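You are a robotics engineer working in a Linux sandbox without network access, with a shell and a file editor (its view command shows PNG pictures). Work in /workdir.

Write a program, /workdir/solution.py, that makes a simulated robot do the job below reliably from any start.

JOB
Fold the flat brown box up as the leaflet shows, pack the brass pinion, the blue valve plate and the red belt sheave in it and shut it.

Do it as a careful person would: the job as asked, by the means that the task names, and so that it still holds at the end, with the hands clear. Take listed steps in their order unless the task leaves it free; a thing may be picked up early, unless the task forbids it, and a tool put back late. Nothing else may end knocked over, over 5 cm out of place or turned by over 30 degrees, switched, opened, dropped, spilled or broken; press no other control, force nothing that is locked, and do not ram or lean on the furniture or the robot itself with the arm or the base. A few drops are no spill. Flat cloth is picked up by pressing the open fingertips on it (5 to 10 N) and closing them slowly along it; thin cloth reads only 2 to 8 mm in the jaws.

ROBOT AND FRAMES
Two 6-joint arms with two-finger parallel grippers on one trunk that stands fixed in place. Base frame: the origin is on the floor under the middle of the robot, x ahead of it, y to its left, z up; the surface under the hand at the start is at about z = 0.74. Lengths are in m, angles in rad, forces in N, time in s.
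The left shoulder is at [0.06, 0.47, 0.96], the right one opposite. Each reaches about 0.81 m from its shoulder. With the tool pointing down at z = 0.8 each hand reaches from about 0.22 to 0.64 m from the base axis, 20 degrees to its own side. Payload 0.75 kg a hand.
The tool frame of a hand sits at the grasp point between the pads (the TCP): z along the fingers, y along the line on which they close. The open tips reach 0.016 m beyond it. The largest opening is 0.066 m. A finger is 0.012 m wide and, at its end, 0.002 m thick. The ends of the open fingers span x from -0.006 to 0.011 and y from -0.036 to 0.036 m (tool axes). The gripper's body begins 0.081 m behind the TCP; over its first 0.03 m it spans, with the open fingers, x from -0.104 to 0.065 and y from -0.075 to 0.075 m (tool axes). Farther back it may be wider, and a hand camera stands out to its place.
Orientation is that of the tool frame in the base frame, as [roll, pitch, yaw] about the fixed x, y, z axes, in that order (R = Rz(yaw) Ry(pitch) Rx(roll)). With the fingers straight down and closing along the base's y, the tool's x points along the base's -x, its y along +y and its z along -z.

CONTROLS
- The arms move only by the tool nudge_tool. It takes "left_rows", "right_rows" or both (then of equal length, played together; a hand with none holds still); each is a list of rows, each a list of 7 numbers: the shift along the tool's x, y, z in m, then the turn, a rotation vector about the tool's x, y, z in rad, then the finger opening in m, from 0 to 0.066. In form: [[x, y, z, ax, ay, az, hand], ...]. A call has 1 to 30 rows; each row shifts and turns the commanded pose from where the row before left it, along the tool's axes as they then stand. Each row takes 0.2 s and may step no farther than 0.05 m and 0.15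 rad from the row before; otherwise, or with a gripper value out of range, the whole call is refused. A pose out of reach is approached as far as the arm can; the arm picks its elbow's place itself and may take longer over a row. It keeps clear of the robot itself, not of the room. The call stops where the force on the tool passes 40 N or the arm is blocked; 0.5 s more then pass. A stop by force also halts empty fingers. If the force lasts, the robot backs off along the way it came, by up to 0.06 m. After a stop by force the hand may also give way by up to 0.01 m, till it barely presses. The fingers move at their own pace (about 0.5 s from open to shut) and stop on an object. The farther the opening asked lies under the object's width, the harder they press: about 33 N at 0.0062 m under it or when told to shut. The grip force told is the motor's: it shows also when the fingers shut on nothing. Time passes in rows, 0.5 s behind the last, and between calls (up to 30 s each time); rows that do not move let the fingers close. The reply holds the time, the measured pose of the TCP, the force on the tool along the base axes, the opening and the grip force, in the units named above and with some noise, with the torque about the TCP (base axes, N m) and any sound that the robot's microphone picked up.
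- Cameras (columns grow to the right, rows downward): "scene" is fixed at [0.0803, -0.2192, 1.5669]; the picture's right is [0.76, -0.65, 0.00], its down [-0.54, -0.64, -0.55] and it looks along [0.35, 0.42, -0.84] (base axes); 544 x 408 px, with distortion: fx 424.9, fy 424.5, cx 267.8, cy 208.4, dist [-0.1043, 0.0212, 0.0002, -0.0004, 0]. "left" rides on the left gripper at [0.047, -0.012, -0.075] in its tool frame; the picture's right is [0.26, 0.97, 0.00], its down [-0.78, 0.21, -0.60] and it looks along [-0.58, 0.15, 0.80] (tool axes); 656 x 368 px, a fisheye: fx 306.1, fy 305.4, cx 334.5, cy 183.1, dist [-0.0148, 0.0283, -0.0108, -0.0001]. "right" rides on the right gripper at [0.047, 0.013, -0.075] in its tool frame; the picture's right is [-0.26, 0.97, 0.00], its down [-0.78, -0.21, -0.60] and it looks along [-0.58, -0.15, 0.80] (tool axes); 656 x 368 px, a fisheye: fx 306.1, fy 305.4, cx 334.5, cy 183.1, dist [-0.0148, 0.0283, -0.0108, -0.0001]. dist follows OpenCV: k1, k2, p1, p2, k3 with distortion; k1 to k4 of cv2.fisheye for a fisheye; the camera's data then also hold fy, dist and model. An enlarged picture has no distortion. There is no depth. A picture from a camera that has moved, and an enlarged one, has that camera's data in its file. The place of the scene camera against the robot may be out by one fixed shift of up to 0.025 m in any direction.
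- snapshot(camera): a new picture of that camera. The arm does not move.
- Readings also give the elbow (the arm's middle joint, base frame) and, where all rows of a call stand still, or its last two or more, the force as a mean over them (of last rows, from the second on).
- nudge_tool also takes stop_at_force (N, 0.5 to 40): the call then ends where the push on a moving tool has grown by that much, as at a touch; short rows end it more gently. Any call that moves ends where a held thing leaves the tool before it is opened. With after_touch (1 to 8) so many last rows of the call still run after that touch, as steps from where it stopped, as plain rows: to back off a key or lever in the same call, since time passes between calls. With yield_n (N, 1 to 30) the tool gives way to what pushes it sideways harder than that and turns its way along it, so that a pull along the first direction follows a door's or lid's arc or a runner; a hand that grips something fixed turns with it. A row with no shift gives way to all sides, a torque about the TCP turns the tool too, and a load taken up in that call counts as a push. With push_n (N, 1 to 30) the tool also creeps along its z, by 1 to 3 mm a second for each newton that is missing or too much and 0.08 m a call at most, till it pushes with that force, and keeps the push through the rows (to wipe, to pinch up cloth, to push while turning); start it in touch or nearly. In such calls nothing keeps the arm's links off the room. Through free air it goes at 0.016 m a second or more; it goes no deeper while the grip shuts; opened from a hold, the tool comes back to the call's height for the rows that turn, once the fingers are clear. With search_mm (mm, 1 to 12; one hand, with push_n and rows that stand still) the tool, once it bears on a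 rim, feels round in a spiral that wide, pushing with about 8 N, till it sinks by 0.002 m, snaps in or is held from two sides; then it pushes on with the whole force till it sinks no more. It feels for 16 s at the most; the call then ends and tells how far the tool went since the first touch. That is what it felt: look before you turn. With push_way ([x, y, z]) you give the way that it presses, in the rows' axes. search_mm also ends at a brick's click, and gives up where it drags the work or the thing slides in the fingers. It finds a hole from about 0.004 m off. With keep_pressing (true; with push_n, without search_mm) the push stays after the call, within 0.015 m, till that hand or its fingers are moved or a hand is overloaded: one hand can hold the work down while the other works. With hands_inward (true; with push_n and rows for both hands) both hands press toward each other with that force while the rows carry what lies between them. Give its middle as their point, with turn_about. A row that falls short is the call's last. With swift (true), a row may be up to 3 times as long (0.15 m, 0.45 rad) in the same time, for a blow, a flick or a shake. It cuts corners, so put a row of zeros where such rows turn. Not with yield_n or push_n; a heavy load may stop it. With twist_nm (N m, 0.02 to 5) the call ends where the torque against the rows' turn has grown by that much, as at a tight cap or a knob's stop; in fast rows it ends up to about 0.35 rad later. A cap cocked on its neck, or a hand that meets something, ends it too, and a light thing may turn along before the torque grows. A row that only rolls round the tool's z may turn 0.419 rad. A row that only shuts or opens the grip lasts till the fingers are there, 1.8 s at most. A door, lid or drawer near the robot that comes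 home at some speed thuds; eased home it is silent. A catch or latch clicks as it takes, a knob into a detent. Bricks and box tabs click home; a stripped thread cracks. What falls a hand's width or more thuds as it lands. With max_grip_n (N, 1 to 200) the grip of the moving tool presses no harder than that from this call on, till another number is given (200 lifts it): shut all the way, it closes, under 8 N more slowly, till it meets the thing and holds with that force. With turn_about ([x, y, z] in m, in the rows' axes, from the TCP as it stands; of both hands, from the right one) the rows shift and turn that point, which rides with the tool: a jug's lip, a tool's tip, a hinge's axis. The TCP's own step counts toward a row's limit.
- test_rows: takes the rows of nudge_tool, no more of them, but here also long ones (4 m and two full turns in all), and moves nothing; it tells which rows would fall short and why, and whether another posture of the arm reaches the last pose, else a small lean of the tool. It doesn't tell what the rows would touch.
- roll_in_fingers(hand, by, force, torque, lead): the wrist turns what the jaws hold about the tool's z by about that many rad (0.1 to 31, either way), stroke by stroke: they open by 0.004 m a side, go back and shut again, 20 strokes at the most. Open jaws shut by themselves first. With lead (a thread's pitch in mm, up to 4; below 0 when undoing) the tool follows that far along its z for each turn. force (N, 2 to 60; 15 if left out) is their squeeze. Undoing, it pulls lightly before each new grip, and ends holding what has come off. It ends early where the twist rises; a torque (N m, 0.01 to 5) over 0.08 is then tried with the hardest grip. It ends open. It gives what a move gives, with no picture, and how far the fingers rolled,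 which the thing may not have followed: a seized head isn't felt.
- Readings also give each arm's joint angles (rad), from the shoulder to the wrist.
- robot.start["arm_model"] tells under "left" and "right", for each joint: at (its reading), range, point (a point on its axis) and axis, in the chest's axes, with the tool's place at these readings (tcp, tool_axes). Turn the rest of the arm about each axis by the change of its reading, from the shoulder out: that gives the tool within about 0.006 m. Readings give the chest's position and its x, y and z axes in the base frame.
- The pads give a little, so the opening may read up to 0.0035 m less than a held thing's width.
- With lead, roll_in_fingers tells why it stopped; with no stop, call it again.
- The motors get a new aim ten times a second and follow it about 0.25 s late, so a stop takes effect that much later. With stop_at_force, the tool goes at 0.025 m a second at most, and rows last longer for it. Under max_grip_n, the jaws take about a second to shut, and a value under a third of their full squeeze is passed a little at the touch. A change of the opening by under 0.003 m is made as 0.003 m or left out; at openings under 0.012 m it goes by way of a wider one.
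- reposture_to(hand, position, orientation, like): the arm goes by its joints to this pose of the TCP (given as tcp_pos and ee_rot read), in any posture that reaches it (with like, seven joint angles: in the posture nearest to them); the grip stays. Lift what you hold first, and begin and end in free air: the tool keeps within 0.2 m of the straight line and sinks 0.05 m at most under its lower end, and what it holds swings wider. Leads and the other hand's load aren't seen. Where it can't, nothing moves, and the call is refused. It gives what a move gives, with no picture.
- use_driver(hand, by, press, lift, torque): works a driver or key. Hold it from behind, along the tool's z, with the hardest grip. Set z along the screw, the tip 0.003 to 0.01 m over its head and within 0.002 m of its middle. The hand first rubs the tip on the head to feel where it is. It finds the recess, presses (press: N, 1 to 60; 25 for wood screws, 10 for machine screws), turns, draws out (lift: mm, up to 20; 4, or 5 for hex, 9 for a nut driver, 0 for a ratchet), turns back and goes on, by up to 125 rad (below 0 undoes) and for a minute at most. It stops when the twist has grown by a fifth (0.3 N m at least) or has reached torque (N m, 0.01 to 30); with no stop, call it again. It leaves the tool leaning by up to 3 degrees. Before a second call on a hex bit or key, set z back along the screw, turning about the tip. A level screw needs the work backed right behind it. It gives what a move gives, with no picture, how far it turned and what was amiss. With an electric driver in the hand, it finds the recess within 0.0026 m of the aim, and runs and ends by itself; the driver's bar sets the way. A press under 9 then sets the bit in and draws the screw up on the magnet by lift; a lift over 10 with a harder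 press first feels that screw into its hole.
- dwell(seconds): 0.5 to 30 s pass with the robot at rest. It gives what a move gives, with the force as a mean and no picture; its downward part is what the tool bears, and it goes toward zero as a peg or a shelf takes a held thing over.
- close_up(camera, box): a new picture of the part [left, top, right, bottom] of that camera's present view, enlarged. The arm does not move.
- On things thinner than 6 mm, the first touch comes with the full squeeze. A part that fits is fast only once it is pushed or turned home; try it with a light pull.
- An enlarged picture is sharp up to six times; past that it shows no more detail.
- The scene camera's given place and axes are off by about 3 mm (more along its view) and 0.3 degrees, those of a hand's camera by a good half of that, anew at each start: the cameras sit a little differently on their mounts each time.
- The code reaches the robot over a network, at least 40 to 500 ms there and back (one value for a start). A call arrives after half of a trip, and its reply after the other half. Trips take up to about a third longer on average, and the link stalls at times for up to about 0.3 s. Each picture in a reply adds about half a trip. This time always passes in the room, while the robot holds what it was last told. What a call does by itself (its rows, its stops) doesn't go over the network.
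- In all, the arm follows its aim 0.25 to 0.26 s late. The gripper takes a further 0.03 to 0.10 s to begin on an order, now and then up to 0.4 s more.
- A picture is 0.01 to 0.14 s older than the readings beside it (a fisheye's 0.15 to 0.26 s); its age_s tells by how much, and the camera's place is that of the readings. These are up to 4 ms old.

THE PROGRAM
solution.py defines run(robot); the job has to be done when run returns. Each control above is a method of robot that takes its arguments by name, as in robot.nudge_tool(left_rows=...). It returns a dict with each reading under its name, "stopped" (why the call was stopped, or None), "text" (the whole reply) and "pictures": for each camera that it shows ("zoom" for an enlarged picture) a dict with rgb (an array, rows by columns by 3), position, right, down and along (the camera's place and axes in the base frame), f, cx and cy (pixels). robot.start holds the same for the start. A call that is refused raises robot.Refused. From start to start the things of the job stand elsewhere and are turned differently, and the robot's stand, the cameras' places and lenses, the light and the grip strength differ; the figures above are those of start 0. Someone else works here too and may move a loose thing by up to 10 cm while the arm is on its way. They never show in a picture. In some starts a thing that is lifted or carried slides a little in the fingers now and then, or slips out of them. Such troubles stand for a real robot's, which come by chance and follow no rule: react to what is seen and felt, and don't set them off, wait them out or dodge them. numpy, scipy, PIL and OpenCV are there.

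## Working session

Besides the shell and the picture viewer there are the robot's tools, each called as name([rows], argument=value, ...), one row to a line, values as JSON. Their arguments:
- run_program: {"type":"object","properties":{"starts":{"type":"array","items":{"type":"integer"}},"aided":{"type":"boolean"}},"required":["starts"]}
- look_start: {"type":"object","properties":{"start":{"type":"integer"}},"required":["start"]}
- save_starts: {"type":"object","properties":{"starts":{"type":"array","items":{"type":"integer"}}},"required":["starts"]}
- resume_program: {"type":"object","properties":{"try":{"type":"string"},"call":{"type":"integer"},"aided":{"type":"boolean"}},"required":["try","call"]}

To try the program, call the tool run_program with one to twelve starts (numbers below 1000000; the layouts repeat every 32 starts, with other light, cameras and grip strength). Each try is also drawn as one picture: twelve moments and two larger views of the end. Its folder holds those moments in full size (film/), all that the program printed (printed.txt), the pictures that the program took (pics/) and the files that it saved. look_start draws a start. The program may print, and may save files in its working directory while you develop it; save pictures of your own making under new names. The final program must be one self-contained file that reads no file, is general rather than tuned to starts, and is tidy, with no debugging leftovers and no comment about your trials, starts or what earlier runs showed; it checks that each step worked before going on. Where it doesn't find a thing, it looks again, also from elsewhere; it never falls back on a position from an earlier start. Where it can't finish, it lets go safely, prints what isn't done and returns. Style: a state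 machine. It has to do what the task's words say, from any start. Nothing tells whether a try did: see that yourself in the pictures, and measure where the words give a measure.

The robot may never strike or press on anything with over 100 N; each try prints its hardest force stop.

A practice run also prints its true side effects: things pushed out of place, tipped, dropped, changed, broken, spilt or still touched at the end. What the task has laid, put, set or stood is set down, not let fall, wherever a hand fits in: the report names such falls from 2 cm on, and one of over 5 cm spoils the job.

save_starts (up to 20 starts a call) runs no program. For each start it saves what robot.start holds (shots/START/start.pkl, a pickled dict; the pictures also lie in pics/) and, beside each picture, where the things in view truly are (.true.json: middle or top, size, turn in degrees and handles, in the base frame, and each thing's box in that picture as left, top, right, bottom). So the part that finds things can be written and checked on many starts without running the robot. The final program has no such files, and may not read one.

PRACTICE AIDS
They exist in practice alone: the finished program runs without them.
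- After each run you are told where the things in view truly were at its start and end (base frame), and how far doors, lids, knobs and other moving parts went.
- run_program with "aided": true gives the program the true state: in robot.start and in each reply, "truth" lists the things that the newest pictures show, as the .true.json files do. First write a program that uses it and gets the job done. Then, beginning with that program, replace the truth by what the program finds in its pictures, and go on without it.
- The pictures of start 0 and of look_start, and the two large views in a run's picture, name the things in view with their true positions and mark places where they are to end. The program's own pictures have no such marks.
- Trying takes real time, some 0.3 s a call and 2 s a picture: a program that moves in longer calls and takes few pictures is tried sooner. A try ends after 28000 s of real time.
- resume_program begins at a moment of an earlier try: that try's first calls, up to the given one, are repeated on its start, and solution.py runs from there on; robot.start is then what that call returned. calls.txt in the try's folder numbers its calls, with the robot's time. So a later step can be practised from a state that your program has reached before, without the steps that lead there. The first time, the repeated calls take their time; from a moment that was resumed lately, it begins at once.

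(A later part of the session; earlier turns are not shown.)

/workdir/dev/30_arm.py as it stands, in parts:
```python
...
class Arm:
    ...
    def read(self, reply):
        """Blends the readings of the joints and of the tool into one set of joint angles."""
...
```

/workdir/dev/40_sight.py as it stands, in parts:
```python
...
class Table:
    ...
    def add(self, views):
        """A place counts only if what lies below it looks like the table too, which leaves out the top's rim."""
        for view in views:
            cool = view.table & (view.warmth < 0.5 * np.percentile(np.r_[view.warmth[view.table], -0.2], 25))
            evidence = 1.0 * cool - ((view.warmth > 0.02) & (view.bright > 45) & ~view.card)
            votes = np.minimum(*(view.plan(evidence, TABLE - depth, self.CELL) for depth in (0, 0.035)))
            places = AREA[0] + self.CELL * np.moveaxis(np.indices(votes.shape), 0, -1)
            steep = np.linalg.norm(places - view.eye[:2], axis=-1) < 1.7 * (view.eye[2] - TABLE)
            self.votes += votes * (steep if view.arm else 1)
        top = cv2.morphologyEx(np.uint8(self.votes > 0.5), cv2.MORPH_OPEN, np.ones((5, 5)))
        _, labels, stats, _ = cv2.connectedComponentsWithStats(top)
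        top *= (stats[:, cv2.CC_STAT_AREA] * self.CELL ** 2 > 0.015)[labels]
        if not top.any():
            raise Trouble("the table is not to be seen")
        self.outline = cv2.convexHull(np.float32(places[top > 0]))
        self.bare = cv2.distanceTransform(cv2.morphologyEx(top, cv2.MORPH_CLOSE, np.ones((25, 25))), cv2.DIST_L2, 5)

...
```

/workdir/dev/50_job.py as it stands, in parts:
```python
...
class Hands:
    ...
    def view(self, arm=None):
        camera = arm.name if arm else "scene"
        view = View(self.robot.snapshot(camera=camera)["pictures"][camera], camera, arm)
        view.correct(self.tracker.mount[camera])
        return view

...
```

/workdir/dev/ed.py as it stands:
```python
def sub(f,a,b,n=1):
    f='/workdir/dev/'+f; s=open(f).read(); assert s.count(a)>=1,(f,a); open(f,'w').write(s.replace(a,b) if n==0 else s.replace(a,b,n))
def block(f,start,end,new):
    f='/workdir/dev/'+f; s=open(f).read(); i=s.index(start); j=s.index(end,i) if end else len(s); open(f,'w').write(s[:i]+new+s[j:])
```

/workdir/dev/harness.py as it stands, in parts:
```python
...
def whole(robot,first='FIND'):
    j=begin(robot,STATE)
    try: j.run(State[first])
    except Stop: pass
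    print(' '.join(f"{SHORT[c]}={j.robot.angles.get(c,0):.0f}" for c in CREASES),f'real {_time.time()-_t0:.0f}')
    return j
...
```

```bash
cd /workdir && cat dev/mk dev/final dev/dbg.py dev/harness.py
```

```text
#!/bin/bash
# dev/mk [state.pkl] < experiment
cd /workdir; (cat dev/[1-8]*.py dev/dbg.py dev/harness.py; if [ -n "$1" ]; then echo "STATE='$(base64 -w0 $1)'"; else echo STATE=None; fi; cat -) > solution.py; python3 -m py_compile solution.py
#!/bin/bash
cd /workdir; (cat dev/[1-8]*.py | grep -v '#dev$' | sed 's/self.fits = \[tracker.update(view, calibrating) for view in views\]/for view in views:\n                tracker.update(view, calibrating)/'; printf '\n\ndef run(robot):\n    Job(robot).run()\n') > solution.py; python3 -m py_compile solution.py; wc -l solution.py; python3 -m pyflakes solution.py 2>&1 | head


import pickle
np.set_printoptions(precision=3, suppress=True, linewidth=200)
TN = {'far side':'right side','near side':'left side','far front ear':'right front ear','near front ear':'left front ear','far back ear':'right back ear','near back ear':'left back ear','far wing':'right lid wing','near wing':'left lid wing','flap':'lid flap'}
SHORT = dict(zip(CREASES,'fS nS fFE nFE fBE nBE FW WT IW BW L fW nW FL'.split()))
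def truth(r): return {t['name'].replace('flat brown box ',''):t for t in r.get('truth',[])}
def true_angles(r):
    T=truth(r); return {c:T[TN.get(c,c)]['now'] for c in CREASES if TN.get(c,c) in T}
def tline(r,all=False):
    B=truth(r).get('flat brown box',{})
    return f"t={r['clock']:.0f} {B.get('centre')} y{B.get('yaw')} t{B.get('tilt')} "+' '.join(f"{SHORT[c]}={a:.0f}" for c,a in true_angles(r).items() if all or abs(a)>=0.5)
def draw(tr,view,name=None):
    im=np.ascontiguousarray(view.picture['rgb']).copy(); im=cv2.resize(im,None,fx=2,fy=2,interpolation=cv2.INTER_CUBIC)
    _,_,px,_,_=tr.outline(view)
    for p in px: cv2.circle(im,tuple(np.int32(np.clip((p*2+0.5)*4,-1e5,1e5))),4,(255,0,0),-1,cv2.LINE_AA,2)
    if name: cv2.imwrite(name,im[...,::-1])
    return im


class Counted:
    angles={}; seen={}; things={}
    def __init__(s, robot, n=0): s._r=robot; s.start=robot.start; s.Refused=robot.Refused; s.n=n
    def __getattr__(s,k):
        f=getattr(s._r,k)
        def g(**kw):
            s.n+=1; r=f(**kw); s.angles.update(true_angles(r)); s.things.update(truth(r))
            if 'flat brown box' in truth(r): s.seen['truth']=r['truth']
            if 'clock' in r: s.seen['clock']=r['clock']
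            if r.get('heard'): log('   HEARD',s.n,r['heard'])
            return r
        return g
import builtins, time as _time
VERBOSE=False; STOP=None; _t0=_time.time()
def log(*a):
    with open('log.txt','a') as f: builtins.print(*a,file=f)
    if VERBOSE: builtins.print(*a)
def print(*a,**k):
    with open('log.txt','a') as f: builtins.print('!!',*a,file=f)
    builtins.print(*[str(x)[:170] for x in a])
class Stop(BaseException): pass
def save(job,name):
    job.arms.play()
    r=job.robot; rep=job.arms.reply; job.arms.reply={k:v for k,v in rep.items() if k!='pictures'}
    def flat(o): return {k:v for k,v in o.__dict__.items() if k not in ('robot','arms','left','right','both','tracker','box','scene','parts','views','picker','table')}
    pickle.dump(dict(n=r.n,parts=[(p.place,p.yaw) for p in job.parts],scene={k:v for k,v in job.scene.picture.items() if k!='rgb'},job=flat(job),table={**flat(job.table),'votes':np.float16(job.table.votes)},arms=flat(job.arms),tracker=flat(job.tracker),box=flat(job.box),angles=dict(r.angles),left={**flat(job.left),'done':tuple(job.left.done)},right={**flat(job.right),'done':tuple(job.right.done)}),open(f'state_{r.n}_{name}.pkl','wb'))
    log(f'## call {r.n} {name} real {_time.time()-_t0:.0f}')
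def entered(job,state):
    save(job,state.name)
    if state.name in ('CLEAR','TURN','FAR_SIDE') and job.scene.rgb.any():
        t=job.table; v=job.scene
        im=np.dstack([v.plan(v.rgb[...,c],TABLE,t.CELL) for c in (2,1,0)]).clip(0,200).astype(np.uint8).copy()
        im[t.bare>0,1]+=30; im[t.votes>0.5,1]+=25; px=lambda p: np.int32((p-AREA[0])/t.CELL+0.5)[:,::-1]
        cv2.polylines(im,[px(t.outline[:,0])],True,(0,0,255),1)
        cv2.polylines(im,[px(p.footprint) for p in job.parts if p.place is not None]+[px(job.box.footprint)],True,(255,255,255),1)
        cv2.imwrite(f't_{state.name}.png',im[::-1,::-1])
    if state.name==STOP: raise Stop
Hands.entered=entered; Hands.note=lambda s,*a: log('  ',*a)
def begin(robot,state=None):
    C=Counted(robot)
    if state:
        import base64; S=pickle.loads(base64.b64decode(state)); C.n=S['n']; C.angles.update(S.get('angles',{}))
        C.start={**S['arms']['reply'],'pictures':{'scene':{**S['scene'],'rgb':np.zeros((408,544,3),np.uint8)}}}
    job=Job(C); JOB[:]=[job]
    if state:
        for k,o in dict(job=job,table=job.table,arms=job.arms,left=job.left,right=job.right,tracker=job.tracker,box=job.box).items(): o.__dict__.update(S[k])
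        job.table.votes=np.float32(job.table.votes)
        for a in job.arms.both: a.done=Step(*a.done)
        for p,x in zip(job.parts,S.get('parts',[])): p.place,p.yaw=x
    return job
def whole(robot,first='FIND'):
    j=begin(robot,STATE)
    try: j.run(State[first])
    except Stop: pass
    print(' '.join(f"{SHORT[c]}={j.robot.angles.get(c,0):.0f}" for c in CREASES),f'real {_time.time()-_t0:.0f}')
    return j
def rep(job,tag,*arms):
    log('  ',tag,tdiff(job.arms.reply),*[f"| {a.name[0]} {np.round(job.box.local(a.pose[0])).astype(int)} e{np.round(job.box.axes.T@(a.pose[0]-a.target[0])*1000).astype(int)} F{np.round(job.box.axes.T@a.force).astype(int)} g{a.opening*1000:.1f}".replace('  ',' ').replace('[ ','[') for a in arms])
def zoom(job,name,size=0.13,at=(0,0,20)):
    im=job.overview(job.box.at(*at),size).picture['rgb']; cv2.imwrite(f'z_{job.robot.n:03d}_{name}.png',np.asarray(im)[...,::-1])
def err(job):
    r=job.robot.seen; B=truth(r).get('flat brown box'); b=job.box
    s=f"t={r.get('clock',0):.0f} "
    if B: s+=f"d{np.round((b.origin[:2]-B['centre'][:2])*1000).astype(int)}{np.degrees(b.yaw)-B['yaw']:.0f} @{B['centre'][:2]}{B['yaw']:.0f}"+(f" TILT{B['tilt']}" if B['tilt'] else '')
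    else: s+=f"est@{np.round(b.origin[:2],3)}{np.degrees(b.yaw):.0f}"
    for c,a in b.angle.items():
        t=job.robot.angles.get(c,0); was=job.said.get(c,(0,0))
        if abs(a-was[1])>=2 or abs(t-was[0])>=2: s+=f" {SHORT[c]}={t:.0f}/{a:.0f}"+(f"({job.tracker.doubt(c):.0f})" if job.tracker.doubt(c)>2.5 else ''); job.said[c]=t,a
    return s
_look=Hands.look
def look(self,*a,**k):
    n=self.robot.n; views=_look(self,*a,**k)
    ims=[draw(self.tracker,v) for v in views]; ims=[cv2.resize(i,(int(i.shape[1]*400/i.shape[0]),400),interpolation=cv2.INTER_AREA) for i in ims]
    cv2.imwrite(f'd_{self.robot.n:03d}.jpg',np.hstack(ims)[...,::-1])
    if not isinstance(next(iter(self.__dict__.setdefault('said',{}).values()),()),tuple): self.said={}
    log(f'look {self.robot.n}',self.fits,f'm{self.misfit:.2f}',err(self)); return views
Hands.look=look
def probe(self,tag):
    if PROBE is True or str(tag).split()[0] in PROBE or not any(a.steps for a in self.arms.both):
        self.arms.play(); rep(self,tag,*([a for a in self.arms.both if a.done.force[2]>-24.5 and a.target[0][2]<TABLE+0.19] or self.arms.both))
        if str(tag).split()[0] in ZOOM and not str(tag).split()[-1].isdigit():
            zoom(self,str(tag).replace(' ','_'),0.16,(0,0,60))
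            for a in self.arms.both: cv2.imwrite(f'z_{self.robot.n:03d}_{a.name}.png',np.asarray(self.view(a).picture['rgb'])[...,::-1])
Hands.probe=probe; PROBE=[]; ZOOM=[]
_told={}
def tdiff(r):
    B=truth(r).get('flat brown box',{}); now={SHORT[c]:round(a) for c,a in true_angles(r).items()}
    now={k:v for k,v in now.items() if abs(_told.get(k,0)-v)>=2}
    if B and (B['tilt'] or np.hypot(*np.subtract(B['centre'][:2],_told.get('xy',(0,0))))>0.0025): now['@']=f"{B['centre'][:2]}{B['yaw']:.0f}"+(f"T{B['tilt']}" if B['tilt'] else ''); _told['xy']=B['centre'][:2]
    _told.update(now); return ' '.join(f'{k}={v}' for k,v in now.items())
def halted(self,moving,stop): log('   HALT',stop[:40],[(a.name,np.round(a.force).tolist(),round(a.opening*1000,1)) for a in self.both])
Arms.halted=halted
def found(self,part,near,far):
    T=self.robot.things.get(part.name)
    def f(x): return f"{x[0]:.2f}"+('' if x[1] is None or x[0]<0.5 else f"{np.round((x[1][:2]-T['centre'][:2])*1000).astype(int)}"+('' if part.round else f"{(np.degrees(x[2])-T['yaw']+90)%180-90:.0f}") if T else f"{np.round(x[1][:2],3)}")
    self.__dict__.setdefault('ftxt',[]).append(f"{part.paint} {T['centre'][:2] if T else ''} {f(near)} {f(far)}")
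    if part is self.parts[-1]: log('  seen',self.robot.n,' | '.join(self.__dict__.pop('ftxt')))
Hands.found=found
EVERY=False
_take=Arms.take
def take(self,reply):
    _take(self,reply)
    if EVERY: rep(JOB[0],f'call {self.robot.n}',*self.both)
Arms.take=take; JOB=[]
```

```bash
cd /workdir && python3 - <<'E'
exec(open('dev/ed.py').read())
sub('40_sight.py',"evidence = 1.0 * cool - ((view.warmth > 0.02)","evidence = cool - 0.4 * ((view.warmth > 0.02)")
E
dev/mk <<'E'
PROBE=['in','kinked','rolled']
def run(robot): whole(robot)
E
```

```text
(no output)
```

run_program(starts=[26,58,28,60,29,61,25,8,20,21,0,3], aided=true)

```text
start 26: the program ran to its end; ended at 751 s after 375 calls; force stops 0; side effects: none; picture: runs/123_start26/film.png
truly, at the start (base frame, m): flat brown box middle [0.334, 0.156, 0.741], turned 81.0 degrees; brass pinion middle [0.397, -0.048, 0.749], turned 127.0 degrees; flat brown box inside top [0.332, 0.156, 0.743], turned 81.0 degrees; blue valve plate middle [0.575, 0.262, 0.749], turned -134.0 degrees; red belt sheave middle [0.518, 0.022, 0.749], turned -82.0 degrees; flat brown box right side middle [0.352, 0.269, 0.741], turned to 0.0 degrees (shut 90.0, open 0.0); flat brown box right front ear middle [0.453, 0.252, 0.741], turned to -0.0 degrees (shut 90.0, open 0.0); leaflet middle [0.568, 0.545, 0.873], turned -47.0 degrees; flat brown box right back ear middle [0.255, 0.285, 0.741], turned to 0.0 degrees (shut 90.0, open 0.0); flat brown box left side middle [0.315, 0.043, 0.741], turned to 0.0 degrees (shut 90.0, open 0.0); flat brown box left back ear middle [0.218, 0.06, 0.741], turned to 0.0 degrees (shut 90.0, open 0.0); flat brown box left front ear middle [0.416, 0.027, 0.741], turned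 to -0.0 degrees (shut 90.0, open 0.0); flat brown box front wall middle [0.432, 0.14, 0.741], turned to -0.0 degrees (shut 90.0, open 0.0); flat brown box wall top middle [0.457, 0.136, 0.741], turned to -0.0 degrees (shut 90.0, open 0.0); flat brown box inner wall middle [0.482, 0.131, 0.741], turned to -0.0 degrees (shut 90.0, open 0.0); flat brown box back wall middle [0.236, 0.172, 0.741], turned to -0.0 degrees (shut 90.0, open 0.0)
truly, at the end (base frame, m): flat brown box middle [0.402, 0.007, 0.741], turned 0.0 degrees; flat brown box inside top [0.402, 0.008, 0.743], turned 0.0 degrees; flat brown box wall top middle [0.402, -0.067, 0.787], turned to 90.4 degrees (shut 90.0, open 0.0); flat brown box front wall middle [0.402, -0.07, 0.764], turned to 89.3 degrees (shut 90.0, open 0.0); flat brown box inner wall middle [0.402, -0.063, 0.764], turned to 88.7 degrees (shut 90.0, open 0.0); flat brown box lid flap middle [0.402, -0.059, 0.765], turned to 85.7 degrees (shut 90.0, open 0.0); flat brown box lid middle [0.402, 0.014, 0.785], turned to 93.9 degrees (shut 90.0, open 0.0); leaflet middle [0.568, 0.545, 0.873], turned -47.0 degrees; flat brown box left side middle [0.311, 0.007, 0.764], turned to 89.4 degrees (shut 90.0, open 0.0); flat brown box right lid wing middle [0.488, 0.011, 0.768], turned to 93.9 degrees (shut 90.0, open 0.0); flat brown box right side middle [0.494, 0.006, 0.764], turned to 90.0 degrees (shut 90.0, open 0.0); flat brown box back wall middle [0.403, 0.084, 0.764], turned to 87.3 degrees (shut 90.0, open 0.0); flat brown box right back ear middle [0.469, 0.08, 0.764], turned to 89.4 degrees (shut 90.0, open 0.0)
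truly, parts that move: flat brown box right side turns from 90 (shut) to 0 (open) degrees: 0 at the start, 0 to 151.4 on the way, 90 at the end; flat brown box right front ear turns from 90 (shut) to 0 (open) degrees: -0 at the start, -45.2 to 142.2 on the way, 89.6 at the end; flat brown box right back ear turns from 90 (shut) to 0 (open) degrees: 0 at the start, -45.2 to 131.6 on the way, 89.4 at the end; flat brown box left side turns from 90 (shut) to 0 (open) degrees: 0 at the start, 0 to 149.6 on the way, 89.4 at the end; flat brown box left back ear turns from 90 (shut) to 0 (open) degrees: 0 at the start, -39.7 to 138.8 on the way, 90.7 at the end; flat brown box left front ear turns from 90 (shut) to 0 (open) degrees: -0 at the start, -39.8 to 134.7 on the way, 89.6 at the end; flat brown box front wall turns from 90 (shut) to 0 (open) degrees: -0 at the start, -0.1 to 90.7 on the way, 89.3 at the end; flat brown box wall top turns from 90 (shut) to 0 (open) degrees: -0 at the start, -0 to 99 on the way, 90.4 at the end
The box is folded, packed and shut.
fS=90 nS=89 fFE=90 nFE=90 fBE=89 nBE=91 FW=89 WT=90 IW=89 BW=87 L=94 fW=94 nW=94 FL=86 real 1233

start 58: the program ran to its end; ended at 780 s after 368 calls; force stops 0; side effects: none; picture: runs/123_start58/film.png
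truly, at the start (base frame, m): flat brown box middle [0.334, 0.156, 0.741], turned 81.0 degrees; brass pinion middle [0.397, -0.048, 0.749], turned 127.0 degrees; flat brown box inside top [0.332, 0.156, 0.743], turned 81.0 degrees; blue valve plate middle [0.575, 0.263, 0.749], turned -134.0 degrees; red belt sheave middle [0.518, 0.022, 0.749], turned -82.0 degrees; flat brown box left side middle [0.315, 0.043, 0.741], turned to 0.0 degrees (shut 90.0, open 0.0); flat brown box left front ear middle [0.416, 0.027, 0.741], turned to -0.0 degrees (shut 90.0, open 0.0); flat brown box right side middle [0.352, 0.269, 0.741], turned to 0.0 degrees (shut 90.0, open 0.0); flat brown box left back ear middle [0.218, 0.06, 0.741], turned to 0.0 degrees (shut 90.0, open 0.0); flat brown box right front ear middle [0.453, 0.252, 0.741], turned to -0.0 degrees (shut 90.0, open 0.0); flat brown box right back ear middle [0.255, 0.285, 0.741], turned to 0.0 degrees (shut 90.0, open 0.0); flat brown box front wall middle [0.432, 0.14, 0.741], turned to -0.0 degrees (shut 90.0, open 0.0); flat brown box wall top middle [0.457, 0.136, 0.741], turned to -0.0 degrees (shut 90.0, open 0.0); flat brown box inner wall middle [0.482, 0.132, 0.741], turned to -0.0 degrees (shut 90.0, open 0.0); flat brown box back wall middle [0.236, 0.172, 0.741], turned to -0.0 degrees (shut 90.0, open 0.0); flat brown box right lid wing middle [0.157, 0.291, 0.741], turned to 0.0 degrees (shut 90.0, open 0.0)
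truly, at the end (base frame, m): flat brown box middle [0.401, 0.005, 0.741], turned -1.0 degrees; flat brown box wall top middle [0.4, -0.069, 0.787], turned to 88.2 degrees (shut 90.0, open 0.0); flat brown box front wall middle [0.4, -0.072, 0.764], turned to 89.3 degrees (shut 90.0, open 0.0); flat brown box inner wall middle [0.4, -0.065, 0.765], turned to 90.9 degrees (shut 90.0, open 0.0); flat brown box lid flap middle [0.4, -0.06, 0.767], turned to 87.1 degrees (shut 90.0, open 0.0); flat brown box lid middle [0.401, 0.012, 0.786], turned to 92.6 degrees (shut 90.0, open 0.0); leaflet middle [0.568, 0.545, 0.873], turned -47.0 degrees; flat brown box left side middle [0.309, 0.006, 0.764], turned to 89.1 degrees (shut 90.0, open 0.0); flat brown box right lid wing middle [0.486, 0.008, 0.769], turned to 95.1 degrees (shut 90.0, open 0.0); flat brown box right side middle [0.492, 0.004, 0.764], turned to 89.2 degrees (shut 90.0, open 0.0); flat brown box back wall middle [0.401, 0.082, 0.764], turned to 87.8 degrees (shut 90.0, open 0.0); flat brown box right back ear middle [0.468, 0.077, 0.764], turned to 91.3 degrees (shut 90.0, open 0.0)
truly, parts that move: flat brown box left side turns from 90 (shut) to 0 (open) degrees: 0 at the start, -0.2 to 147.3 on the way, 89.1 at the end; flat brown box left front ear turns from 90 (shut) to 0 (open) degrees: -0 at the start, -30.6 to 134.1 on the way, 89.6 at the end; flat brown box right side turns from 90 (shut) to 0 (open) degrees: 0 at the start, -0.1 to 152.5 on the way, 89.2 at the end; flat brown box left back ear turns from 90 (shut) to 0 (open) degrees: 0 at the start, -30.5 to 138.9 on the way, 89.4 at the end; flat brown box right front ear turns from 90 (shut) to 0 (open) degrees: -0 at the start,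 -50.1 to 135.6 on the way, 89.6 at the end; flat brown box right back ear turns from 90 (shut) to 0 (open) degrees: 0 at the start, -50.1 to 130 on the way, 91.3 at the end; flat brown box front wall turns from 90 (shut) to 0 (open) degrees: -0 at the start, -0.1 to 90.6 on the way, 89.3 at the end; flat brown box wall top turns from 90 (shut) to 0 (open) degrees: -0 at the start, -0 to 97.6 on the way, 88.2 at the end
The box is folded, packed and shut.
fS=89 nS=89 fFE=90 nFE=90 fBE=91 nBE=89 FW=89 WT=88 IW=91 BW=88 L=93 fW=95 nW=96 FL=87 real 1269

start 28: the program ran to its end; ended at 661 s after 326 calls; force stops 0; side effects: none; picture: runs/123_start28/film.png
truly, at the start (base frame, m): flat brown box middle [0.35, 0.123, 0.741], turned 67.0 degrees; brass pinion middle [0.417, -0.076, 0.749], turned 12.0 degrees; flat brown box inside top [0.348, 0.123, 0.743], turned 67.0 degrees; blue valve plate middle [0.598, -0.049, 0.749], turned -155.0 degrees; red belt sheave middle [0.607, -0.206, 0.749], turned 172.0 degrees; flat brown box left front ear middle [0.399, -0.022, 0.741], turned to -0.0 degrees (shut 90.0, open 0.0); flat brown box left side middle [0.305, 0.017, 0.741], turned to 0.0 degrees (shut 90.0, open 0.0); flat brown box back wall middle [0.258, 0.161, 0.741], turned to -0.0 degrees (shut 90.0, open 0.0); flat brown box right side middle [0.394, 0.228, 0.741], turned to 0.0 degrees (shut 90.0, open 0.0); flat brown box right back ear middle [0.303, 0.266, 0.741], turned to 0.0 degrees (shut 90.0, open 0.0); flat brown box front wall middle [0.441, 0.084, 0.741], turned to -0.0 degrees (shut 90.0, open 0.0); flat brown box left back ear middle [0.215, 0.056, 0.741], turned to 0.0 degrees (shut 90.0, open 0.0); flat brown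 box lid middle [0.171, 0.198, 0.741], turned to -0.0 degrees (shut 90.0, open 0.0); flat brown box wall top middle [0.465, 0.074, 0.741], turned to -0.0 degrees (shut 90.0, open 0.0); flat brown box right front ear middle [0.488, 0.188, 0.741], turned to -0.0 degrees (shut 90.0, open 0.0); flat brown box right lid wing middle [0.209, 0.295, 0.741], turned to 0.0 degrees (shut 90.0, open 0.0)
truly, at the end (base frame, m): flat brown box middle [0.401, -0.012, 0.741], turned -1.0 degrees; flat brown box wall top middle [0.399, -0.086, 0.787], turned to 88.5 degrees (shut 90.0, open 0.0); flat brown box front wall middle [0.399, -0.089, 0.764], turned to 89.3 degrees (shut 90.0, open 0.0); flat brown box inner wall middle [0.399, -0.082, 0.765], turned to 90.5 degrees (shut 90.0, open 0.0); flat brown box lid flap middle [0.399, -0.077, 0.766], turned to 86.1 degrees (shut 90.0, open 0.0); leaflet middle [0.593, 0.417, 0.873], turned -52.0 degrees; flat brown box lid middle [0.401, -0.005, 0.786], turned to 93.5 degrees (shut 90.0, open 0.0); flat brown box left side middle [0.309, -0.01, 0.764], turned to 90.3 degrees (shut 90.0, open 0.0); flat brown box right lid wing middle [0.486, -0.009, 0.768], turned to 95.7 degrees (shut 90.0, open 0.0); flat brown box right side middle [0.492, -0.014, 0.764], turned to 90.6 degrees (shut 90.0, open 0.0); flat brown box back wall middle [0.402, 0.066, 0.764], turned to 87.3 degrees (shut 90.0, open 0.0); flat brown box right back ear middle [0.468, 0.06, 0.764], turned to 89.4 degrees (shut 90.0, open 0.0)
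truly, parts that move: flat brown box left front ear turns from 90 (shut) to 0 (open) degrees: -0 at the start, -42.6 to 140.2 on the way, 89.6 at the end; flat brown box left side turns from 90 (shut) to 0 (open) degrees: 0 at the start, -0.1 to 150.2 on the way, 90.3 at the end; flat brown box back wall turns from 90 (shut) to 0 (open) degrees: -0 at the start, -0.1 to 90.6 on the way, 87.3 at the end; flat brown box right side turns from 90 (shut) to 0 (open) degrees: 0 at the start, 0 to 153.6 on the way, 90.6 at the end; flat brown box right back ear turns from 90 (shut) to 0 (open) degrees: 0 at the start, -52.2 to 123.4 on the way, 89.4 at the end; flat brown box front wall turns from 90 (shut) to 0 (open) degrees: -0 at the start, -0 to 90.6 on the way, 89.3 at the end; flat brown box left back ear turns from 90 (shut) to 0 (open) degrees: 0 at the start, -42.5 to 129.5 on the way, 89.4 at the end; flat brown box lid turns from 90 (shut) to 0 (open) degrees: -0 at the start, -0.1 to 93.5 on the way, 93.5 at the end
The box is folded, packed and shut.
fS=91 nS=90 fFE=90 nFE=90 fBE=90 nBE=89 FW=89 WT=88 IW=90 BW=87 L=94 fW=96 nW=94 FL=86 real 1117

start 60: the program ran to its end; ended at 676 s after 332 calls; force stops 0; side effects: none; picture: runs/123_start60/film.png
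truly, at the start (base frame, m): flat brown box middle [0.35, 0.123, 0.741], turned 67.0 degrees; brass pinion middle [0.417, -0.076, 0.749], turned 12.0 degrees; flat brown box inside top [0.348, 0.123, 0.743], turned 67.0 degrees; blue valve plate middle [0.598, -0.049, 0.749], turned -155.0 degrees; red belt sheave middle [0.607, -0.206, 0.749], turned 172.0 degrees; flat brown box right side middle [0.394, 0.228, 0.741], turned to 0.0 degrees (shut 90.0, open 0.0); flat brown box right back ear middle [0.303, 0.266, 0.741], turned to 0.0 degrees (shut 90.0, open 0.0); flat brown box back wall middle [0.258, 0.161, 0.741], turned to -0.0 degrees (shut 90.0, open 0.0); flat brown box right front ear middle [0.488, 0.188, 0.741], turned to -0.0 degrees (shut 90.0, open 0.0); flat brown box front wall middle [0.441, 0.084, 0.741], turned to -0.0 degrees (shut 90.0, open 0.0); flat brown box wall top middle [0.465, 0.074, 0.741], turned to -0.0 degrees (shut 90.0, open 0.0); flat brown box right lid wing middle [0.209, 0.295, 0.741], turned to 0.0 degrees (shut 90.0, open 0.0); flat brown box inner wall middle [0.488, 0.064, 0.741], turned to 0.0 degrees (shut 90.0, open 0.0); flat brown box left side middle [0.305, 0.017, 0.741], turned to 0.0 degrees (shut 90.0, open 0.0); flat brown box lid middle [0.171, 0.198, 0.741], turned to -0.0 degrees (shut 90.0, open 0.0); flat brown box left back ear middle [0.215, 0.056, 0.741], turned to 0.0 degrees (shut 90.0, open 0.0)
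truly, at the end (base frame, m): flat brown box middle [0.398, -0.011, 0.741], turned -1.0 degrees; flat brown box wall top middle [0.397, -0.085, 0.786], turned to 92.0 degrees (shut 90.0, open 0.0); flat brown box front wall middle [0.397, -0.088, 0.764], turned to 89.4 degrees (shut 90.0, open 0.0); flat brown box inner wall middle [0.397, -0.081, 0.764], turned to 87.1 degrees (shut 90.0, open 0.0); flat brown box lid flap middle [0.397, -0.077, 0.765], turned to 85.6 degrees (shut 90.0, open 0.0); leaflet middle [0.591, 0.416, 0.873], turned -52.0 degrees; flat brown box lid middle [0.399, -0.004, 0.785], turned to 94.1 degrees (shut 90.0, open 0.0); flat brown box left side middle [0.307, -0.01, 0.764], turned to 91.1 degrees (shut 90.0, open 0.0); flat brown box right lid wing middle [0.484, -0.009, 0.768], turned to 94.7 degrees (shut 90.0, open 0.0); flat brown box right side middle [0.489, -0.013, 0.764], turned to 91.1 degrees (shut 90.0, open 0.0); flat brown box back wall middle [0.4, 0.066, 0.764], turned to 87.4 degrees (shut 90.0, open 0.0); flat brown box right back ear middle [0.466, 0.06, 0.763], turned to 91.1 degrees (shut 90.0, open 0.0)
truly, parts that move: flat brown box right side turns from 90 (shut) to 0 (open) degrees: 0 at the start, 0 to 150.9 on the way, 91.1 at the end; flat brown box right back ear turns from 90 (shut) to 0 (open) degrees: 0 at the start, -43.1 to 134.1 on the way, 91.1 at the end; flat brown box back wall turns from 90 (shut) to 0 (open) degrees: -0 at the start, -0.1 to 90.6 on the way, 87.4 at the end; flat brown box right front ear turns from 90 (shut) to 0 (open) degrees: -0 at the start, -43.1 to 142.9 on the way, 89.6 at the end; flat brown box front wall turns from 90 (shut) to 0 (open) degrees: -0 at the start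, -0 to 90.8 on the way, 89.4 at the end; flat brown box wall top turns from 90 (shut) to 0 (open) degrees: -0 at the start, -0.1 to 99 on the way, 92 at the end; flat brown box right lid wing turns from 90 (shut) to 0 (open) degrees: 0 at the start, 0 to 168.6 on the way, 94.7 at the end; flat brown box inner wall turns from 90 (shut) to 0 (open) degrees: 0 at the start, -0.6 to 108.3 on the way, 87.1 at the end
The box is folded, packed and shut.
fS=91 nS=91 fFE=90 nFE=90 fBE=93 nBE=90 FW=89 WT=92 IW=87 BW=87 L=94 fW=95 nW=95 FL=86 real 1151

start 29: the program ran to its end; ended at 840 s after 353 calls; force stops 0; side effects: none; picture: runs/123_start29/film.png
truly, at the start (base frame, m): flat brown box middle [0.365, 0.299, 0.741], turned 149.0 degrees; brass pinion middle [0.412, -0.15, 0.749], turned -91.0 degrees; flat brown box inside top [0.364, 0.298, 0.743], turned 149.0 degrees; blue valve plate middle [0.326, -0.216, 0.749], turned -102.0 degrees; red belt sheave middle [0.518, 0.007, 0.749], turned 124.0 degrees; flat brown box back wall middle [0.314, 0.214, 0.741], turned to -0.0 degrees (shut 90.0, open 0.0); flat brown box lid middle [0.265, 0.134, 0.741], turned to 0.0 degrees (shut 90.0, open 0.0); flat brown box left back ear middle [0.412, 0.156, 0.741], turned to 0.0 degrees (shut 90.0, open 0.0); flat brown box left lid wing middle [0.353, 0.078, 0.741], turned to 0.0 degrees (shut 90.0, open 0.0); flat brown box right lid wing middle [0.174, 0.185, 0.741], turned to 0.0 degrees (shut 90.0, open 0.0); flat brown box right back ear middle [0.216, 0.274, 0.741], turned to 0.0 degrees (shut 90.0, open 0.0); flat brown box lid flap middle [0.219, 0.057, 0.741], turned to 0.0 degrees (shut 90.0, open 0.0); flat brown box left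 side middle [0.463, 0.24, 0.741], turned to 0.0 degrees (shut 90.0, open 0.0); flat brown box right side middle [0.267, 0.358, 0.741], turned to 0.0 degrees (shut 90.0, open 0.0); flat brown box front wall middle [0.416, 0.384, 0.741], turned to -0.0 degrees (shut 90.0, open 0.0); flat brown box left front ear middle [0.515, 0.328, 0.741], turned to -0.0 degrees (shut 90.0, open 0.0)
truly, at the end (base frame, m): flat brown box wall top middle [0.391, -0.093, 0.786], turned to 91.9 degrees (shut 90.0, open 0.0); flat brown box front wall middle [0.391, -0.096, 0.764], turned to 89.4 degrees (shut 90.0, open 0.0); flat brown box inner wall middle [0.391, -0.089, 0.764], turned to 87.2 degrees (shut 90.0, open 0.0); flat brown box lid flap middle [0.391, -0.085, 0.766], turned to 86.1 degrees (shut 90.0, open 0.0); flat brown box lid middle [0.393, -0.012, 0.786], turned to 93.5 degrees (shut 90.0, open 0.0); flat brown box left lid wing middle [0.308, -0.013, 0.768], turned to 95.9 degrees (shut 90.0, open 0.0); flat brown box left side middle [0.302, -0.017, 0.764], turned to 91.3 degrees (shut 90.0, open 0.0); flat brown box right side middle [0.484, -0.021, 0.764], turned to 91.6 degrees (shut 90.0, open 0.0); flat brown box back wall middle [0.394, 0.058, 0.764], turned to 87.2 degrees (shut 90.0, open 0.0); leaflet middle [0.738, 0.253, 0.873], turned -91.0 degrees
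truly, parts that move: flat brown box back wall turns from 90 (shut) to 0 (open) degrees: -0 at the start, -0.1 to 90.6 on the way, 87.2 at the end; flat brown box lid turns from 90 (shut) to 0 (open) degrees: 0 at the start, -0.1 to 93.5 on the way, 93.5 at the end; flat brown box left back ear turns from 90 (shut) to 0 (open) degrees: 0 at the start, -36.5 to 142.2 on the way, 89.4 at the end; flat brown box left lid wing turns from 90 (shut) to 0 (open) degrees: 0 at the start, -0.1 to 165.8 on the way, 95.9 at the end; flat brown box right lid wing turns from 90 (shut) to 0 (open) degrees: 0 at the start, 0 to 162.9 on the way, 94 at the end; flat brown box right back ear turns from 90 (shut) to 0 (open) degrees: 0 at the start, -66.3 to 123.4 on the way, 89.5 at the end; flat brown box lid flap turns from 90 (shut) to 0 (open) degrees: 0 at the start, 0 to 107.4 on the way, 86.1 at the end; flat brown box left side turns from 90 (shut) to 0 (open) degrees: 0 at the start, -0.1 to 148.8 on the way, 91.3 at the end
The box is folded, packed and shut.
fS=92 nS=91 fFE=90 nFE=90 fBE=90 nBE=89 FW=89 WT=92 IW=87 BW=87 L=94 fW=94 nW=96 FL=86 real 1319

start 61: the program ran to its end; ended at 721 s after 361 calls; force stops 0; side effects: none; picture: runs/123_start61/film.png
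truly, at the start (base frame, m): flat brown box middle [0.365, 0.299, 0.741], turned 149.0 degrees; brass pinion middle [0.412, -0.15, 0.749], turned -91.0 degrees; flat brown box inside top [0.364, 0.298, 0.743], turned 149.0 degrees; blue valve plate middle [0.326, -0.216, 0.749], turned -103.0 degrees; red belt sheave middle [0.518, 0.007, 0.749], turned 124.0 degrees; flat brown box back wall middle [0.314, 0.214, 0.741], turned to -0.0 degrees (shut 90.0, open 0.0); flat brown box lid middle [0.265, 0.134, 0.741], turned to 0.0 degrees (shut 90.0, open 0.0); flat brown box left lid wing middle [0.353, 0.077, 0.741], turned to 0.0 degrees (shut 90.0, open 0.0); flat brown box left back ear middle [0.412, 0.156, 0.741], turned to 0.0 degrees (shut 90.0, open 0.0); flat brown box lid flap middle [0.219, 0.057, 0.741], turned to 0.0 degrees (shut 90.0, open 0.0); flat brown box right lid wing middle [0.175, 0.185, 0.741], turned to 0.0 degrees (shut 90.0, open 0.0); flat brown box right back ear middle [0.216, 0.273, 0.741], turned to 0.0 degrees (shut 90.0, open 0.0); flat brown box left side middle [0.463, 0.24, 0.741], turned to 0.0 degrees (shut 90.0, open 0.0); flat brown box right side middle [0.267, 0.358, 0.741], turned to 0.0 degrees (shut 90.0, open 0.0); flat brown box front wall middle [0.416, 0.384, 0.741], turned to -0.0 degrees (shut 90.0, open 0.0); flat brown box left front ear middle [0.515, 0.327, 0.741], turned to -0.0 degrees (shut 90.0, open 0.0)
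truly, at the end (base frame, m): flat brown box middle [0.394, -0.019, 0.741], turned -1.0 degrees; flat brown box wall top middle [0.393, -0.093, 0.787], turned to 85.6 degrees (shut 90.0, open 0.0); flat brown box front wall middle [0.393, -0.096, 0.764], turned to 89.4 degrees (shut 90.0, open 0.0); flat brown box inner wall middle [0.393, -0.089, 0.765], turned to 93.5 degrees (shut 90.0, open 0.0); flat brown box lid flap middle [0.393, -0.085, 0.765], turned to 85.5 degrees (shut 90.0, open 0.0); flat brown box left front ear middle [0.33, -0.092, 0.764], turned to 89.6 degrees (shut 90.0, open 0.0); flat brown box lid middle [0.394, -0.012, 0.785], turned to 94.1 degrees (shut 90.0, open 0.0); flat brown box left lid wing middle [0.309, -0.013, 0.768], turned to 96.4 degrees (shut 90.0, open 0.0); flat brown box left side middle [0.302, -0.018, 0.764], turned to 89.4 degrees (shut 90.0, open 0.0); flat brown box right side middle [0.485, -0.021, 0.764], turned to 91.2 degrees (shut 90.0, open 0.0); flat brown box back wall middle [0.396, 0.058, 0.764], turned to 87.3 degrees (shut 90.0, open 0.0); leaflet middle [0.739, 0.252, 0.873], turned -91.0 degrees
truly, parts that move: flat brown box back wall turns from 90 (shut) to 0 (open) degrees: -0 at the start, -0.2 to 90.6 on the way, 87.3 at the end; flat brown box lid turns from 90 (shut) to 0 (open) degrees: 0 at the start, -0.1 to 94.1 on the way, 94.1 at the end; flat brown box left lid wing turns from 90 (shut) to 0 (open) degrees: 0 at the start, -0.1 to 170.4 on the way, 96.4 at the end; flat brown box left back ear turns from 90 (shut) to 0 (open) degrees: 0 at the start, -39.3 to 132.8 on the way, 89.4 at the end; flat brown box lid flap turns from 90 (shut) to 0 (open) degrees: 0 at the start, 0 to 101.1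 on the way, 85.5 at the end; flat brown box right lid wing turns from 90 (shut) to 0 (open) degrees: 0 at the start, 0 to 168.3 on the way, 95.3 at the end; flat brown box right back ear turns from 90 (shut) to 0 (open) degrees: 0 at the start, -34.5 to 123.6 on the way, 89.4 at the end; flat brown box left side turns from 90 (shut) to 0 (open) degrees: 0 at the start, -0.1 to 149.5 on the way, 89.4 at the end
The box is folded, packed and shut.
fS=91 nS=89 fFE=90 nFE=90 fBE=89 nBE=89 FW=89 WT=86 IW=94 BW=87 L=94 fW=95 nW=96 FL=86 real 1213

start 25: the program ran to its end; ended at 683 s after 336 calls; force stops 0; side effects: none; picture: runs/123_start25/film.png
truly, at the start (base frame, m): flat brown box middle [0.437, 0.119, 0.741], turned -173.0 degrees; brass pinion middle [0.566, -0.262, 0.749], turned 81.0 degrees; flat brown box inside top [0.437, 0.117, 0.743], turned -173.0 degrees; blue valve plate middle [0.346, -0.183, 0.749], turned -91.0 degrees; red belt sheave middle [0.445, -0.294, 0.749], turned 108.0 degrees; flat brown box right side middle [0.324, 0.105, 0.741], turned to 0.0 degrees (shut 90.0, open 0.0); flat brown box right front ear middle [0.311, 0.206, 0.741], turned to -0.0 degrees (shut 90.0, open 0.0); flat brown box right back ear middle [0.336, 0.007, 0.741], turned to 0.0 degrees (shut 90.0, open 0.0); flat brown box front wall middle [0.425, 0.217, 0.741], turned to -0.0 degrees (shut 90.0, open 0.0); flat brown box wall top middle [0.422, 0.243, 0.741], turned to -0.0 degrees (shut 90.0, open 0.0); flat brown box back wall middle [0.45, 0.02, 0.741], turned to -0.0 degrees (shut 90.0, open 0.0); flat brown box right lid wing middle [0.358, -0.089, 0.741], turned to 0.0 degrees (shut 90.0, open 0.0); flat brown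 box lid flap middle [0.472, -0.162, 0.741], turned to 0.0 degrees (shut 90.0, open 0.0); flat brown box inner wall middle [0.418, 0.268, 0.741], turned to 0.0 degrees (shut 90.0, open 0.0); flat brown box lid middle [0.461, -0.073, 0.741], turned to 0.0 degrees (shut 90.0, open 0.0); flat brown box left side middle [0.55, 0.133, 0.741], turned to 0.0 degrees (shut 90.0, open 0.0)
truly, at the end (base frame, m): flat brown box middle [0.395, -0.015, 0.741], turned 0.0 degrees; flat brown box wall top middle [0.395, -0.089, 0.787], turned to 90.1 degrees (shut 90.0, open 0.0); flat brown box front wall middle [0.395, -0.092, 0.764], turned to 89.3 degrees (shut 90.0, open 0.0); flat brown box inner wall middle [0.395, -0.085, 0.764], turned to 89.0 degrees (shut 90.0, open 0.0); flat brown box lid flap middle [0.395, -0.08, 0.766], turned to 86.1 degrees (shut 90.0, open 0.0); flat brown box lid middle [0.395, -0.008, 0.785], turned to 93.5 degrees (shut 90.0, open 0.0); flat brown box left lid wing middle [0.309, -0.011, 0.768], turned to 94.2 degrees (shut 90.0, open 0.0); flat brown box left side middle [0.303, -0.015, 0.764], turned to 90.3 degrees (shut 90.0, open 0.0); flat brown box right side middle [0.486, -0.015, 0.764], turned to 89.9 degrees (shut 90.0, open 0.0); flat brown box back wall middle [0.395, 0.063, 0.764], turned to 87.3 degrees (shut 90.0, open 0.0); flat brown box left back ear middle [0.329, 0.058, 0.764], turned to 89.7 degrees (shut 90.0, open 0.0)
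truly, parts that move: flat brown box right side turns from 90 (shut) to 0 (open) degrees: 0 at the start, -0.1 to 152.9 on the way, 89.9 at the end; flat brown box right front ear turns from 90 (shut) to 0 (open) degrees: -0 at the start, -51 to 124.6 on the way, 89.6 at the end; flat brown box right back ear turns from 90 (shut) to 0 (open) degrees: 0 at the start, -50.9 to 131.2 on the way, 89.6 at the end; flat brown box front wall turns from 90 (shut) to 0 (open) degrees: -0 at the start, -0.1 to 90.6 on the way, 89.3 at the end; flat brown box wall top turns from 90 (shut) to 0 (open) degrees: -0 at the start, -0.1 to 98.5 on the way, 90.1 at the end; flat brown box back wall turns from 90 (shut) to 0 (open) degrees: -0 at the start, -0.1 to 90.6 on the way, 87.3 at the end; flat brown box right lid wing turns from 90 (shut) to 0 (open) degrees: 0 at the start, 0 to 168.4 on the way, 96.4 at the end; flat brown box lid flap turns from 90 (shut) to 0 (open) degrees: 0 at the start, 0 to 106.4 on the way, 86.1 at the end
The box is folded, packed and shut.
fS=90 nS=90 fFE=90 nFE=90 fBE=90 nBE=90 FW=89 WT=90 IW=89 BW=87 L=94 fW=96 nW=94 FL=86 real 1173

start 8: the program ran to its end; ended at 714 s after 308 calls; force stops 0; side effects: none; picture: runs/123_start8/film.png
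truly, at the start (base frame, m): flat brown box middle [0.468, 0.15, 0.741], turned 29.0 degrees; brass pinion middle [0.416, -0.27, 0.749], turned 176.0 degrees; flat brown box inside top [0.467, 0.151, 0.743], turned 29.0 degrees; blue valve plate middle [0.653, -0.144, 0.749], turned 161.0 degrees; red belt sheave middle [0.4, -0.167, 0.749], turned -12.0 degrees; flat brown box left front ear middle [0.418, 0.005, 0.741], turned to -0.0 degrees (shut 90.0, open 0.0); flat brown box left side middle [0.368, 0.094, 0.741], turned to 0.0 degrees (shut 90.0, open 0.0); flat brown box left back ear middle [0.32, 0.18, 0.741], turned to 0.0 degrees (shut 90.0, open 0.0); flat brown box back wall middle [0.419, 0.236, 0.741], turned to -0.0 degrees (shut 90.0, open 0.0); flat brown box inner wall middle [0.542, 0.018, 0.741], turned to 0.0 degrees (shut 90.0, open 0.0); flat brown box left lid wing middle [0.281, 0.27, 0.741], turned to 0.0 degrees (shut 90.0, open 0.0); flat brown box wall top middle [0.529, 0.041, 0.741], turned to -0.0 degrees (shut 90.0, open 0.0); flat brown box front wall middle [0.517, 0.063, 0.741], turned to -0.0 degrees (shut 90.0, open 0.0); flat brown box lid middle [0.373, 0.318, 0.741], turned to 0.0 degrees (shut 90.0, open 0.0); flat brown box right side middle [0.567, 0.206, 0.741], turned to 0.0 degrees (shut 90.0, open 0.0); flat brown box right back ear middle [0.519, 0.292, 0.741], turned to 0.0 degrees (shut 90.0, open 0.0)
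truly, at the end (base frame, m): flat brown box wall top middle [0.393, -0.09, 0.786], turned to 94.0 degrees (shut 90.0, open 0.0); flat brown box front wall middle [0.393, -0.093, 0.764], turned to 89.4 degrees (shut 90.0, open 0.0); flat brown box inner wall middle [0.393, -0.086, 0.764], turned to 85.1 degrees (shut 90.0, open 0.0); flat brown box lid middle [0.395, -0.009, 0.783], turned to 95.2 degrees (shut 90.0, open 0.0); flat brown box left side middle [0.303, -0.015, 0.764], turned to 90.4 degrees (shut 90.0, open 0.0); flat brown box left lid wing middle [0.309, -0.01, 0.766], turned to 95.6 degrees (shut 90.0, open 0.0); flat brown box right side middle [0.486, -0.018, 0.764], turned to 90.3 degrees (shut 90.0, open 0.0); flat brown box back wall middle [0.396, 0.061, 0.764], turned to 87.4 degrees (shut 90.0, open 0.0); leaflet middle [0.742, 0.134, 0.873], turned -95.0 degrees
truly, parts that move: flat brown box left front ear turns from 90 (shut) to 0 (open) degrees: -0 at the start, -36.6 to 130 on the way, 89.6 at the end; flat brown box left side turns from 90 (shut) to 0 (open) degrees: 0 at the start, 0 to 148.8 on the way, 90.4 at the end; flat brown box left back ear turns from 90 (shut) to 0 (open) degrees: 0 at the start, -36.5 to 141.2 on the way, 91.3 at the end; flat brown box back wall turns from 90 (shut) to 0 (open) degrees: -0 at the start, -0 to 90.6 on the way, 87.4 at the end; flat brown box inner wall turns from 90 (shut) to 0 (open) degrees: 0 at the start, 0 to 99.9 on the way, 85.1 at the end; flat brown box left lid wing turns from 90 (shut) to 0 (open) degrees: 0 at the start, 0 to 166.2 on the way, 95.6 at the end; flat brown box wall top turns from 90 (shut) to 0 (open) degrees: -0 at the start, -0.1 to 96.8 on the way, 94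 at the end; flat brown box front wall turns from 90 (shut) to 0 (open) degrees: -0 at the start, -0 to 90.8 on the way, 89.4 at the end
The box is folded, packed and shut.
fS=90 nS=90 fFE=90 nFE=90 fBE=89 nBE=91 FW=89 WT=94 IW=85 BW=87 L=95 fW=92 nW=96 FL=84 real 1157

start 20: the program ran to its end; ended at 225 s after 128 calls; force stops 0; side effects: brass pinion was let fall 4 cm into its place; picture: runs/123_start20/film.png
truly, at the start (base frame, m): flat brown box middle [0.386, 0.183, 0.741], turned -9.0 degrees; brass pinion middle [0.226, -0.136, 0.749], turned 80.0 degrees; flat brown box inside top [0.386, 0.185, 0.743], turned -9.0 degrees; blue valve plate middle [0.467, -0.103, 0.749], turned 178.0 degrees; red belt sheave middle [0.307, -0.099, 0.749], turned -169.0 degrees; flat brown box front wall middle [0.37, 0.085, 0.741], turned to -0.0 degrees (shut 90.0, open 0.0); flat brown box left side middle [0.273, 0.2, 0.741], turned to 0.0 degrees (shut 90.0, open 0.0); flat brown box left front ear middle [0.257, 0.1, 0.741], turned to -0.0 degrees (shut 90.0, open 0.0); flat brown box inner wall middle [0.363, 0.034, 0.741], turned to 0.0 degrees (shut 90.0, open 0.0); flat brown box wall top middle [0.367, 0.059, 0.741], turned to -0.0 degrees (shut 90.0, open 0.0); flat brown box back wall middle [0.401, 0.281, 0.741], turned to -0.0 degrees (shut 90.0, open 0.0); flat brown box right front ear middle [0.483, 0.065, 0.741], turned to -0.0 degrees (shut 90.0, open 0.0); flat brown box left back ear middle [0.288, 0.298, 0.741], turned to 0.0 degrees (shut 90.0, open 0.0); flat brown box right side middle [0.498, 0.166, 0.741], turned to 0.0 degrees (shut 90.0, open 0.0); flat brown box right back ear middle [0.513, 0.263, 0.741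], turned to 0.0 degrees (shut 90.0, open 0.0); flat brown box lid middle [0.415, 0.374, 0.741], turned to 0.0 degrees (shut 90.0, open 0.0)
truly, at the end (base frame, m): flat brown box middle [0.386, 0.183, 0.741], turned -9.0 degrees; brass pinion middle [0.324, -0.241, 0.749], turned -25.0 degrees; flat brown box inside top [0.386, 0.185, 0.743], turned -9.0 degrees; blue valve plate middle [0.467, -0.103, 0.749], turned 178.0 degrees; red belt sheave middle [0.307, -0.099, 0.749], turned -169.0 degrees; flat brown box back wall middle [0.401, 0.281, 0.741], turned to -0.0 degrees (shut 90.0, open 0.0); flat brown box lid middle [0.415, 0.374, 0.741], turned to 0.0 degrees (shut 90.0, open 0.0); flat brown box left lid wing middle [0.312, 0.393, 0.741], turned to 0.0 degrees (shut 90.0, open 0.0); flat brown box left back ear middle [0.288, 0.298, 0.741], turned to 0.0 degrees (shut 90.0, open 0.0); flat brown box lid flap middle [0.428, 0.463, 0.741], turned to 0.0 degrees (shut 90.0, open 0.0); flat brown box right lid wing middle [0.518, 0.361, 0.741], turned to 0.0 degrees (shut 90.0, open 0.0); flat brown box right back ear middle [0.513, 0.263, 0.741], turned to 0.0 degrees (shut 90.0, open 0.0); flat brown box left side middle [0.273, 0.2, 0.741], turned to 0.0 degrees (shut 90.0, open 0.0); flat brown box right side middle [0.498, 0.166, 0.741], turned to 0.0 degrees (shut 90.0, open 0.0); flat brown box front wall middle [0.37, 0.085, 0.741], turned to -0.0 degrees (shut 90.0, open 0.0); flat brown box inner wall middle [0.363, 0.034, 0.741], turned to 0.0 degrees (shut 90.0, open 0.0)
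truly, parts that move: flat brown box front wall turns from 90 (shut) to 0 (open) degrees: -0 at the start, -0 to -0 on the way, -0 at the end; flat brown box left side turns from 90 (shut) to 0 (open) degrees: 0 at the start, 0 to 0 on the way, 0 at the end; flat brown box left front ear turns from 90 (shut) to 0 (open) degrees: -0 at the start, -0 to -0 on the way, -0 at the end; flat brown box inner wall turns from 90 (shut) to 0 (open) degrees: 0 at the start, 0 to 0 on the way, 0 at the end; flat brown box wall top turns from 90 (shut) to 0 (open) degrees: -0 at the start, -0 to -0 on the way, -0 at the end; flat brown box back wall turns from 90 (shut) to 0 (open) degrees: -0 at the start, -0 to -0 on the way, -0 at the end; flat brown box right front ear turns from 90 (shut) to 0 (open) degrees: -0 at the start, -0 to -0 on the way, -0 at the end; flat brown box left back ear turns from 90 (shut) to 0 (open) degrees: 0 at the start, 0 to 0 on the way, 0 at the end
Carrying the brass pinion: the right arm meets a joint limit at [ 0.32 -0.23  0.78]
Carrying the brass pinion: the right arm meets a joint limit at [ 0.32 -0.23  0.78]
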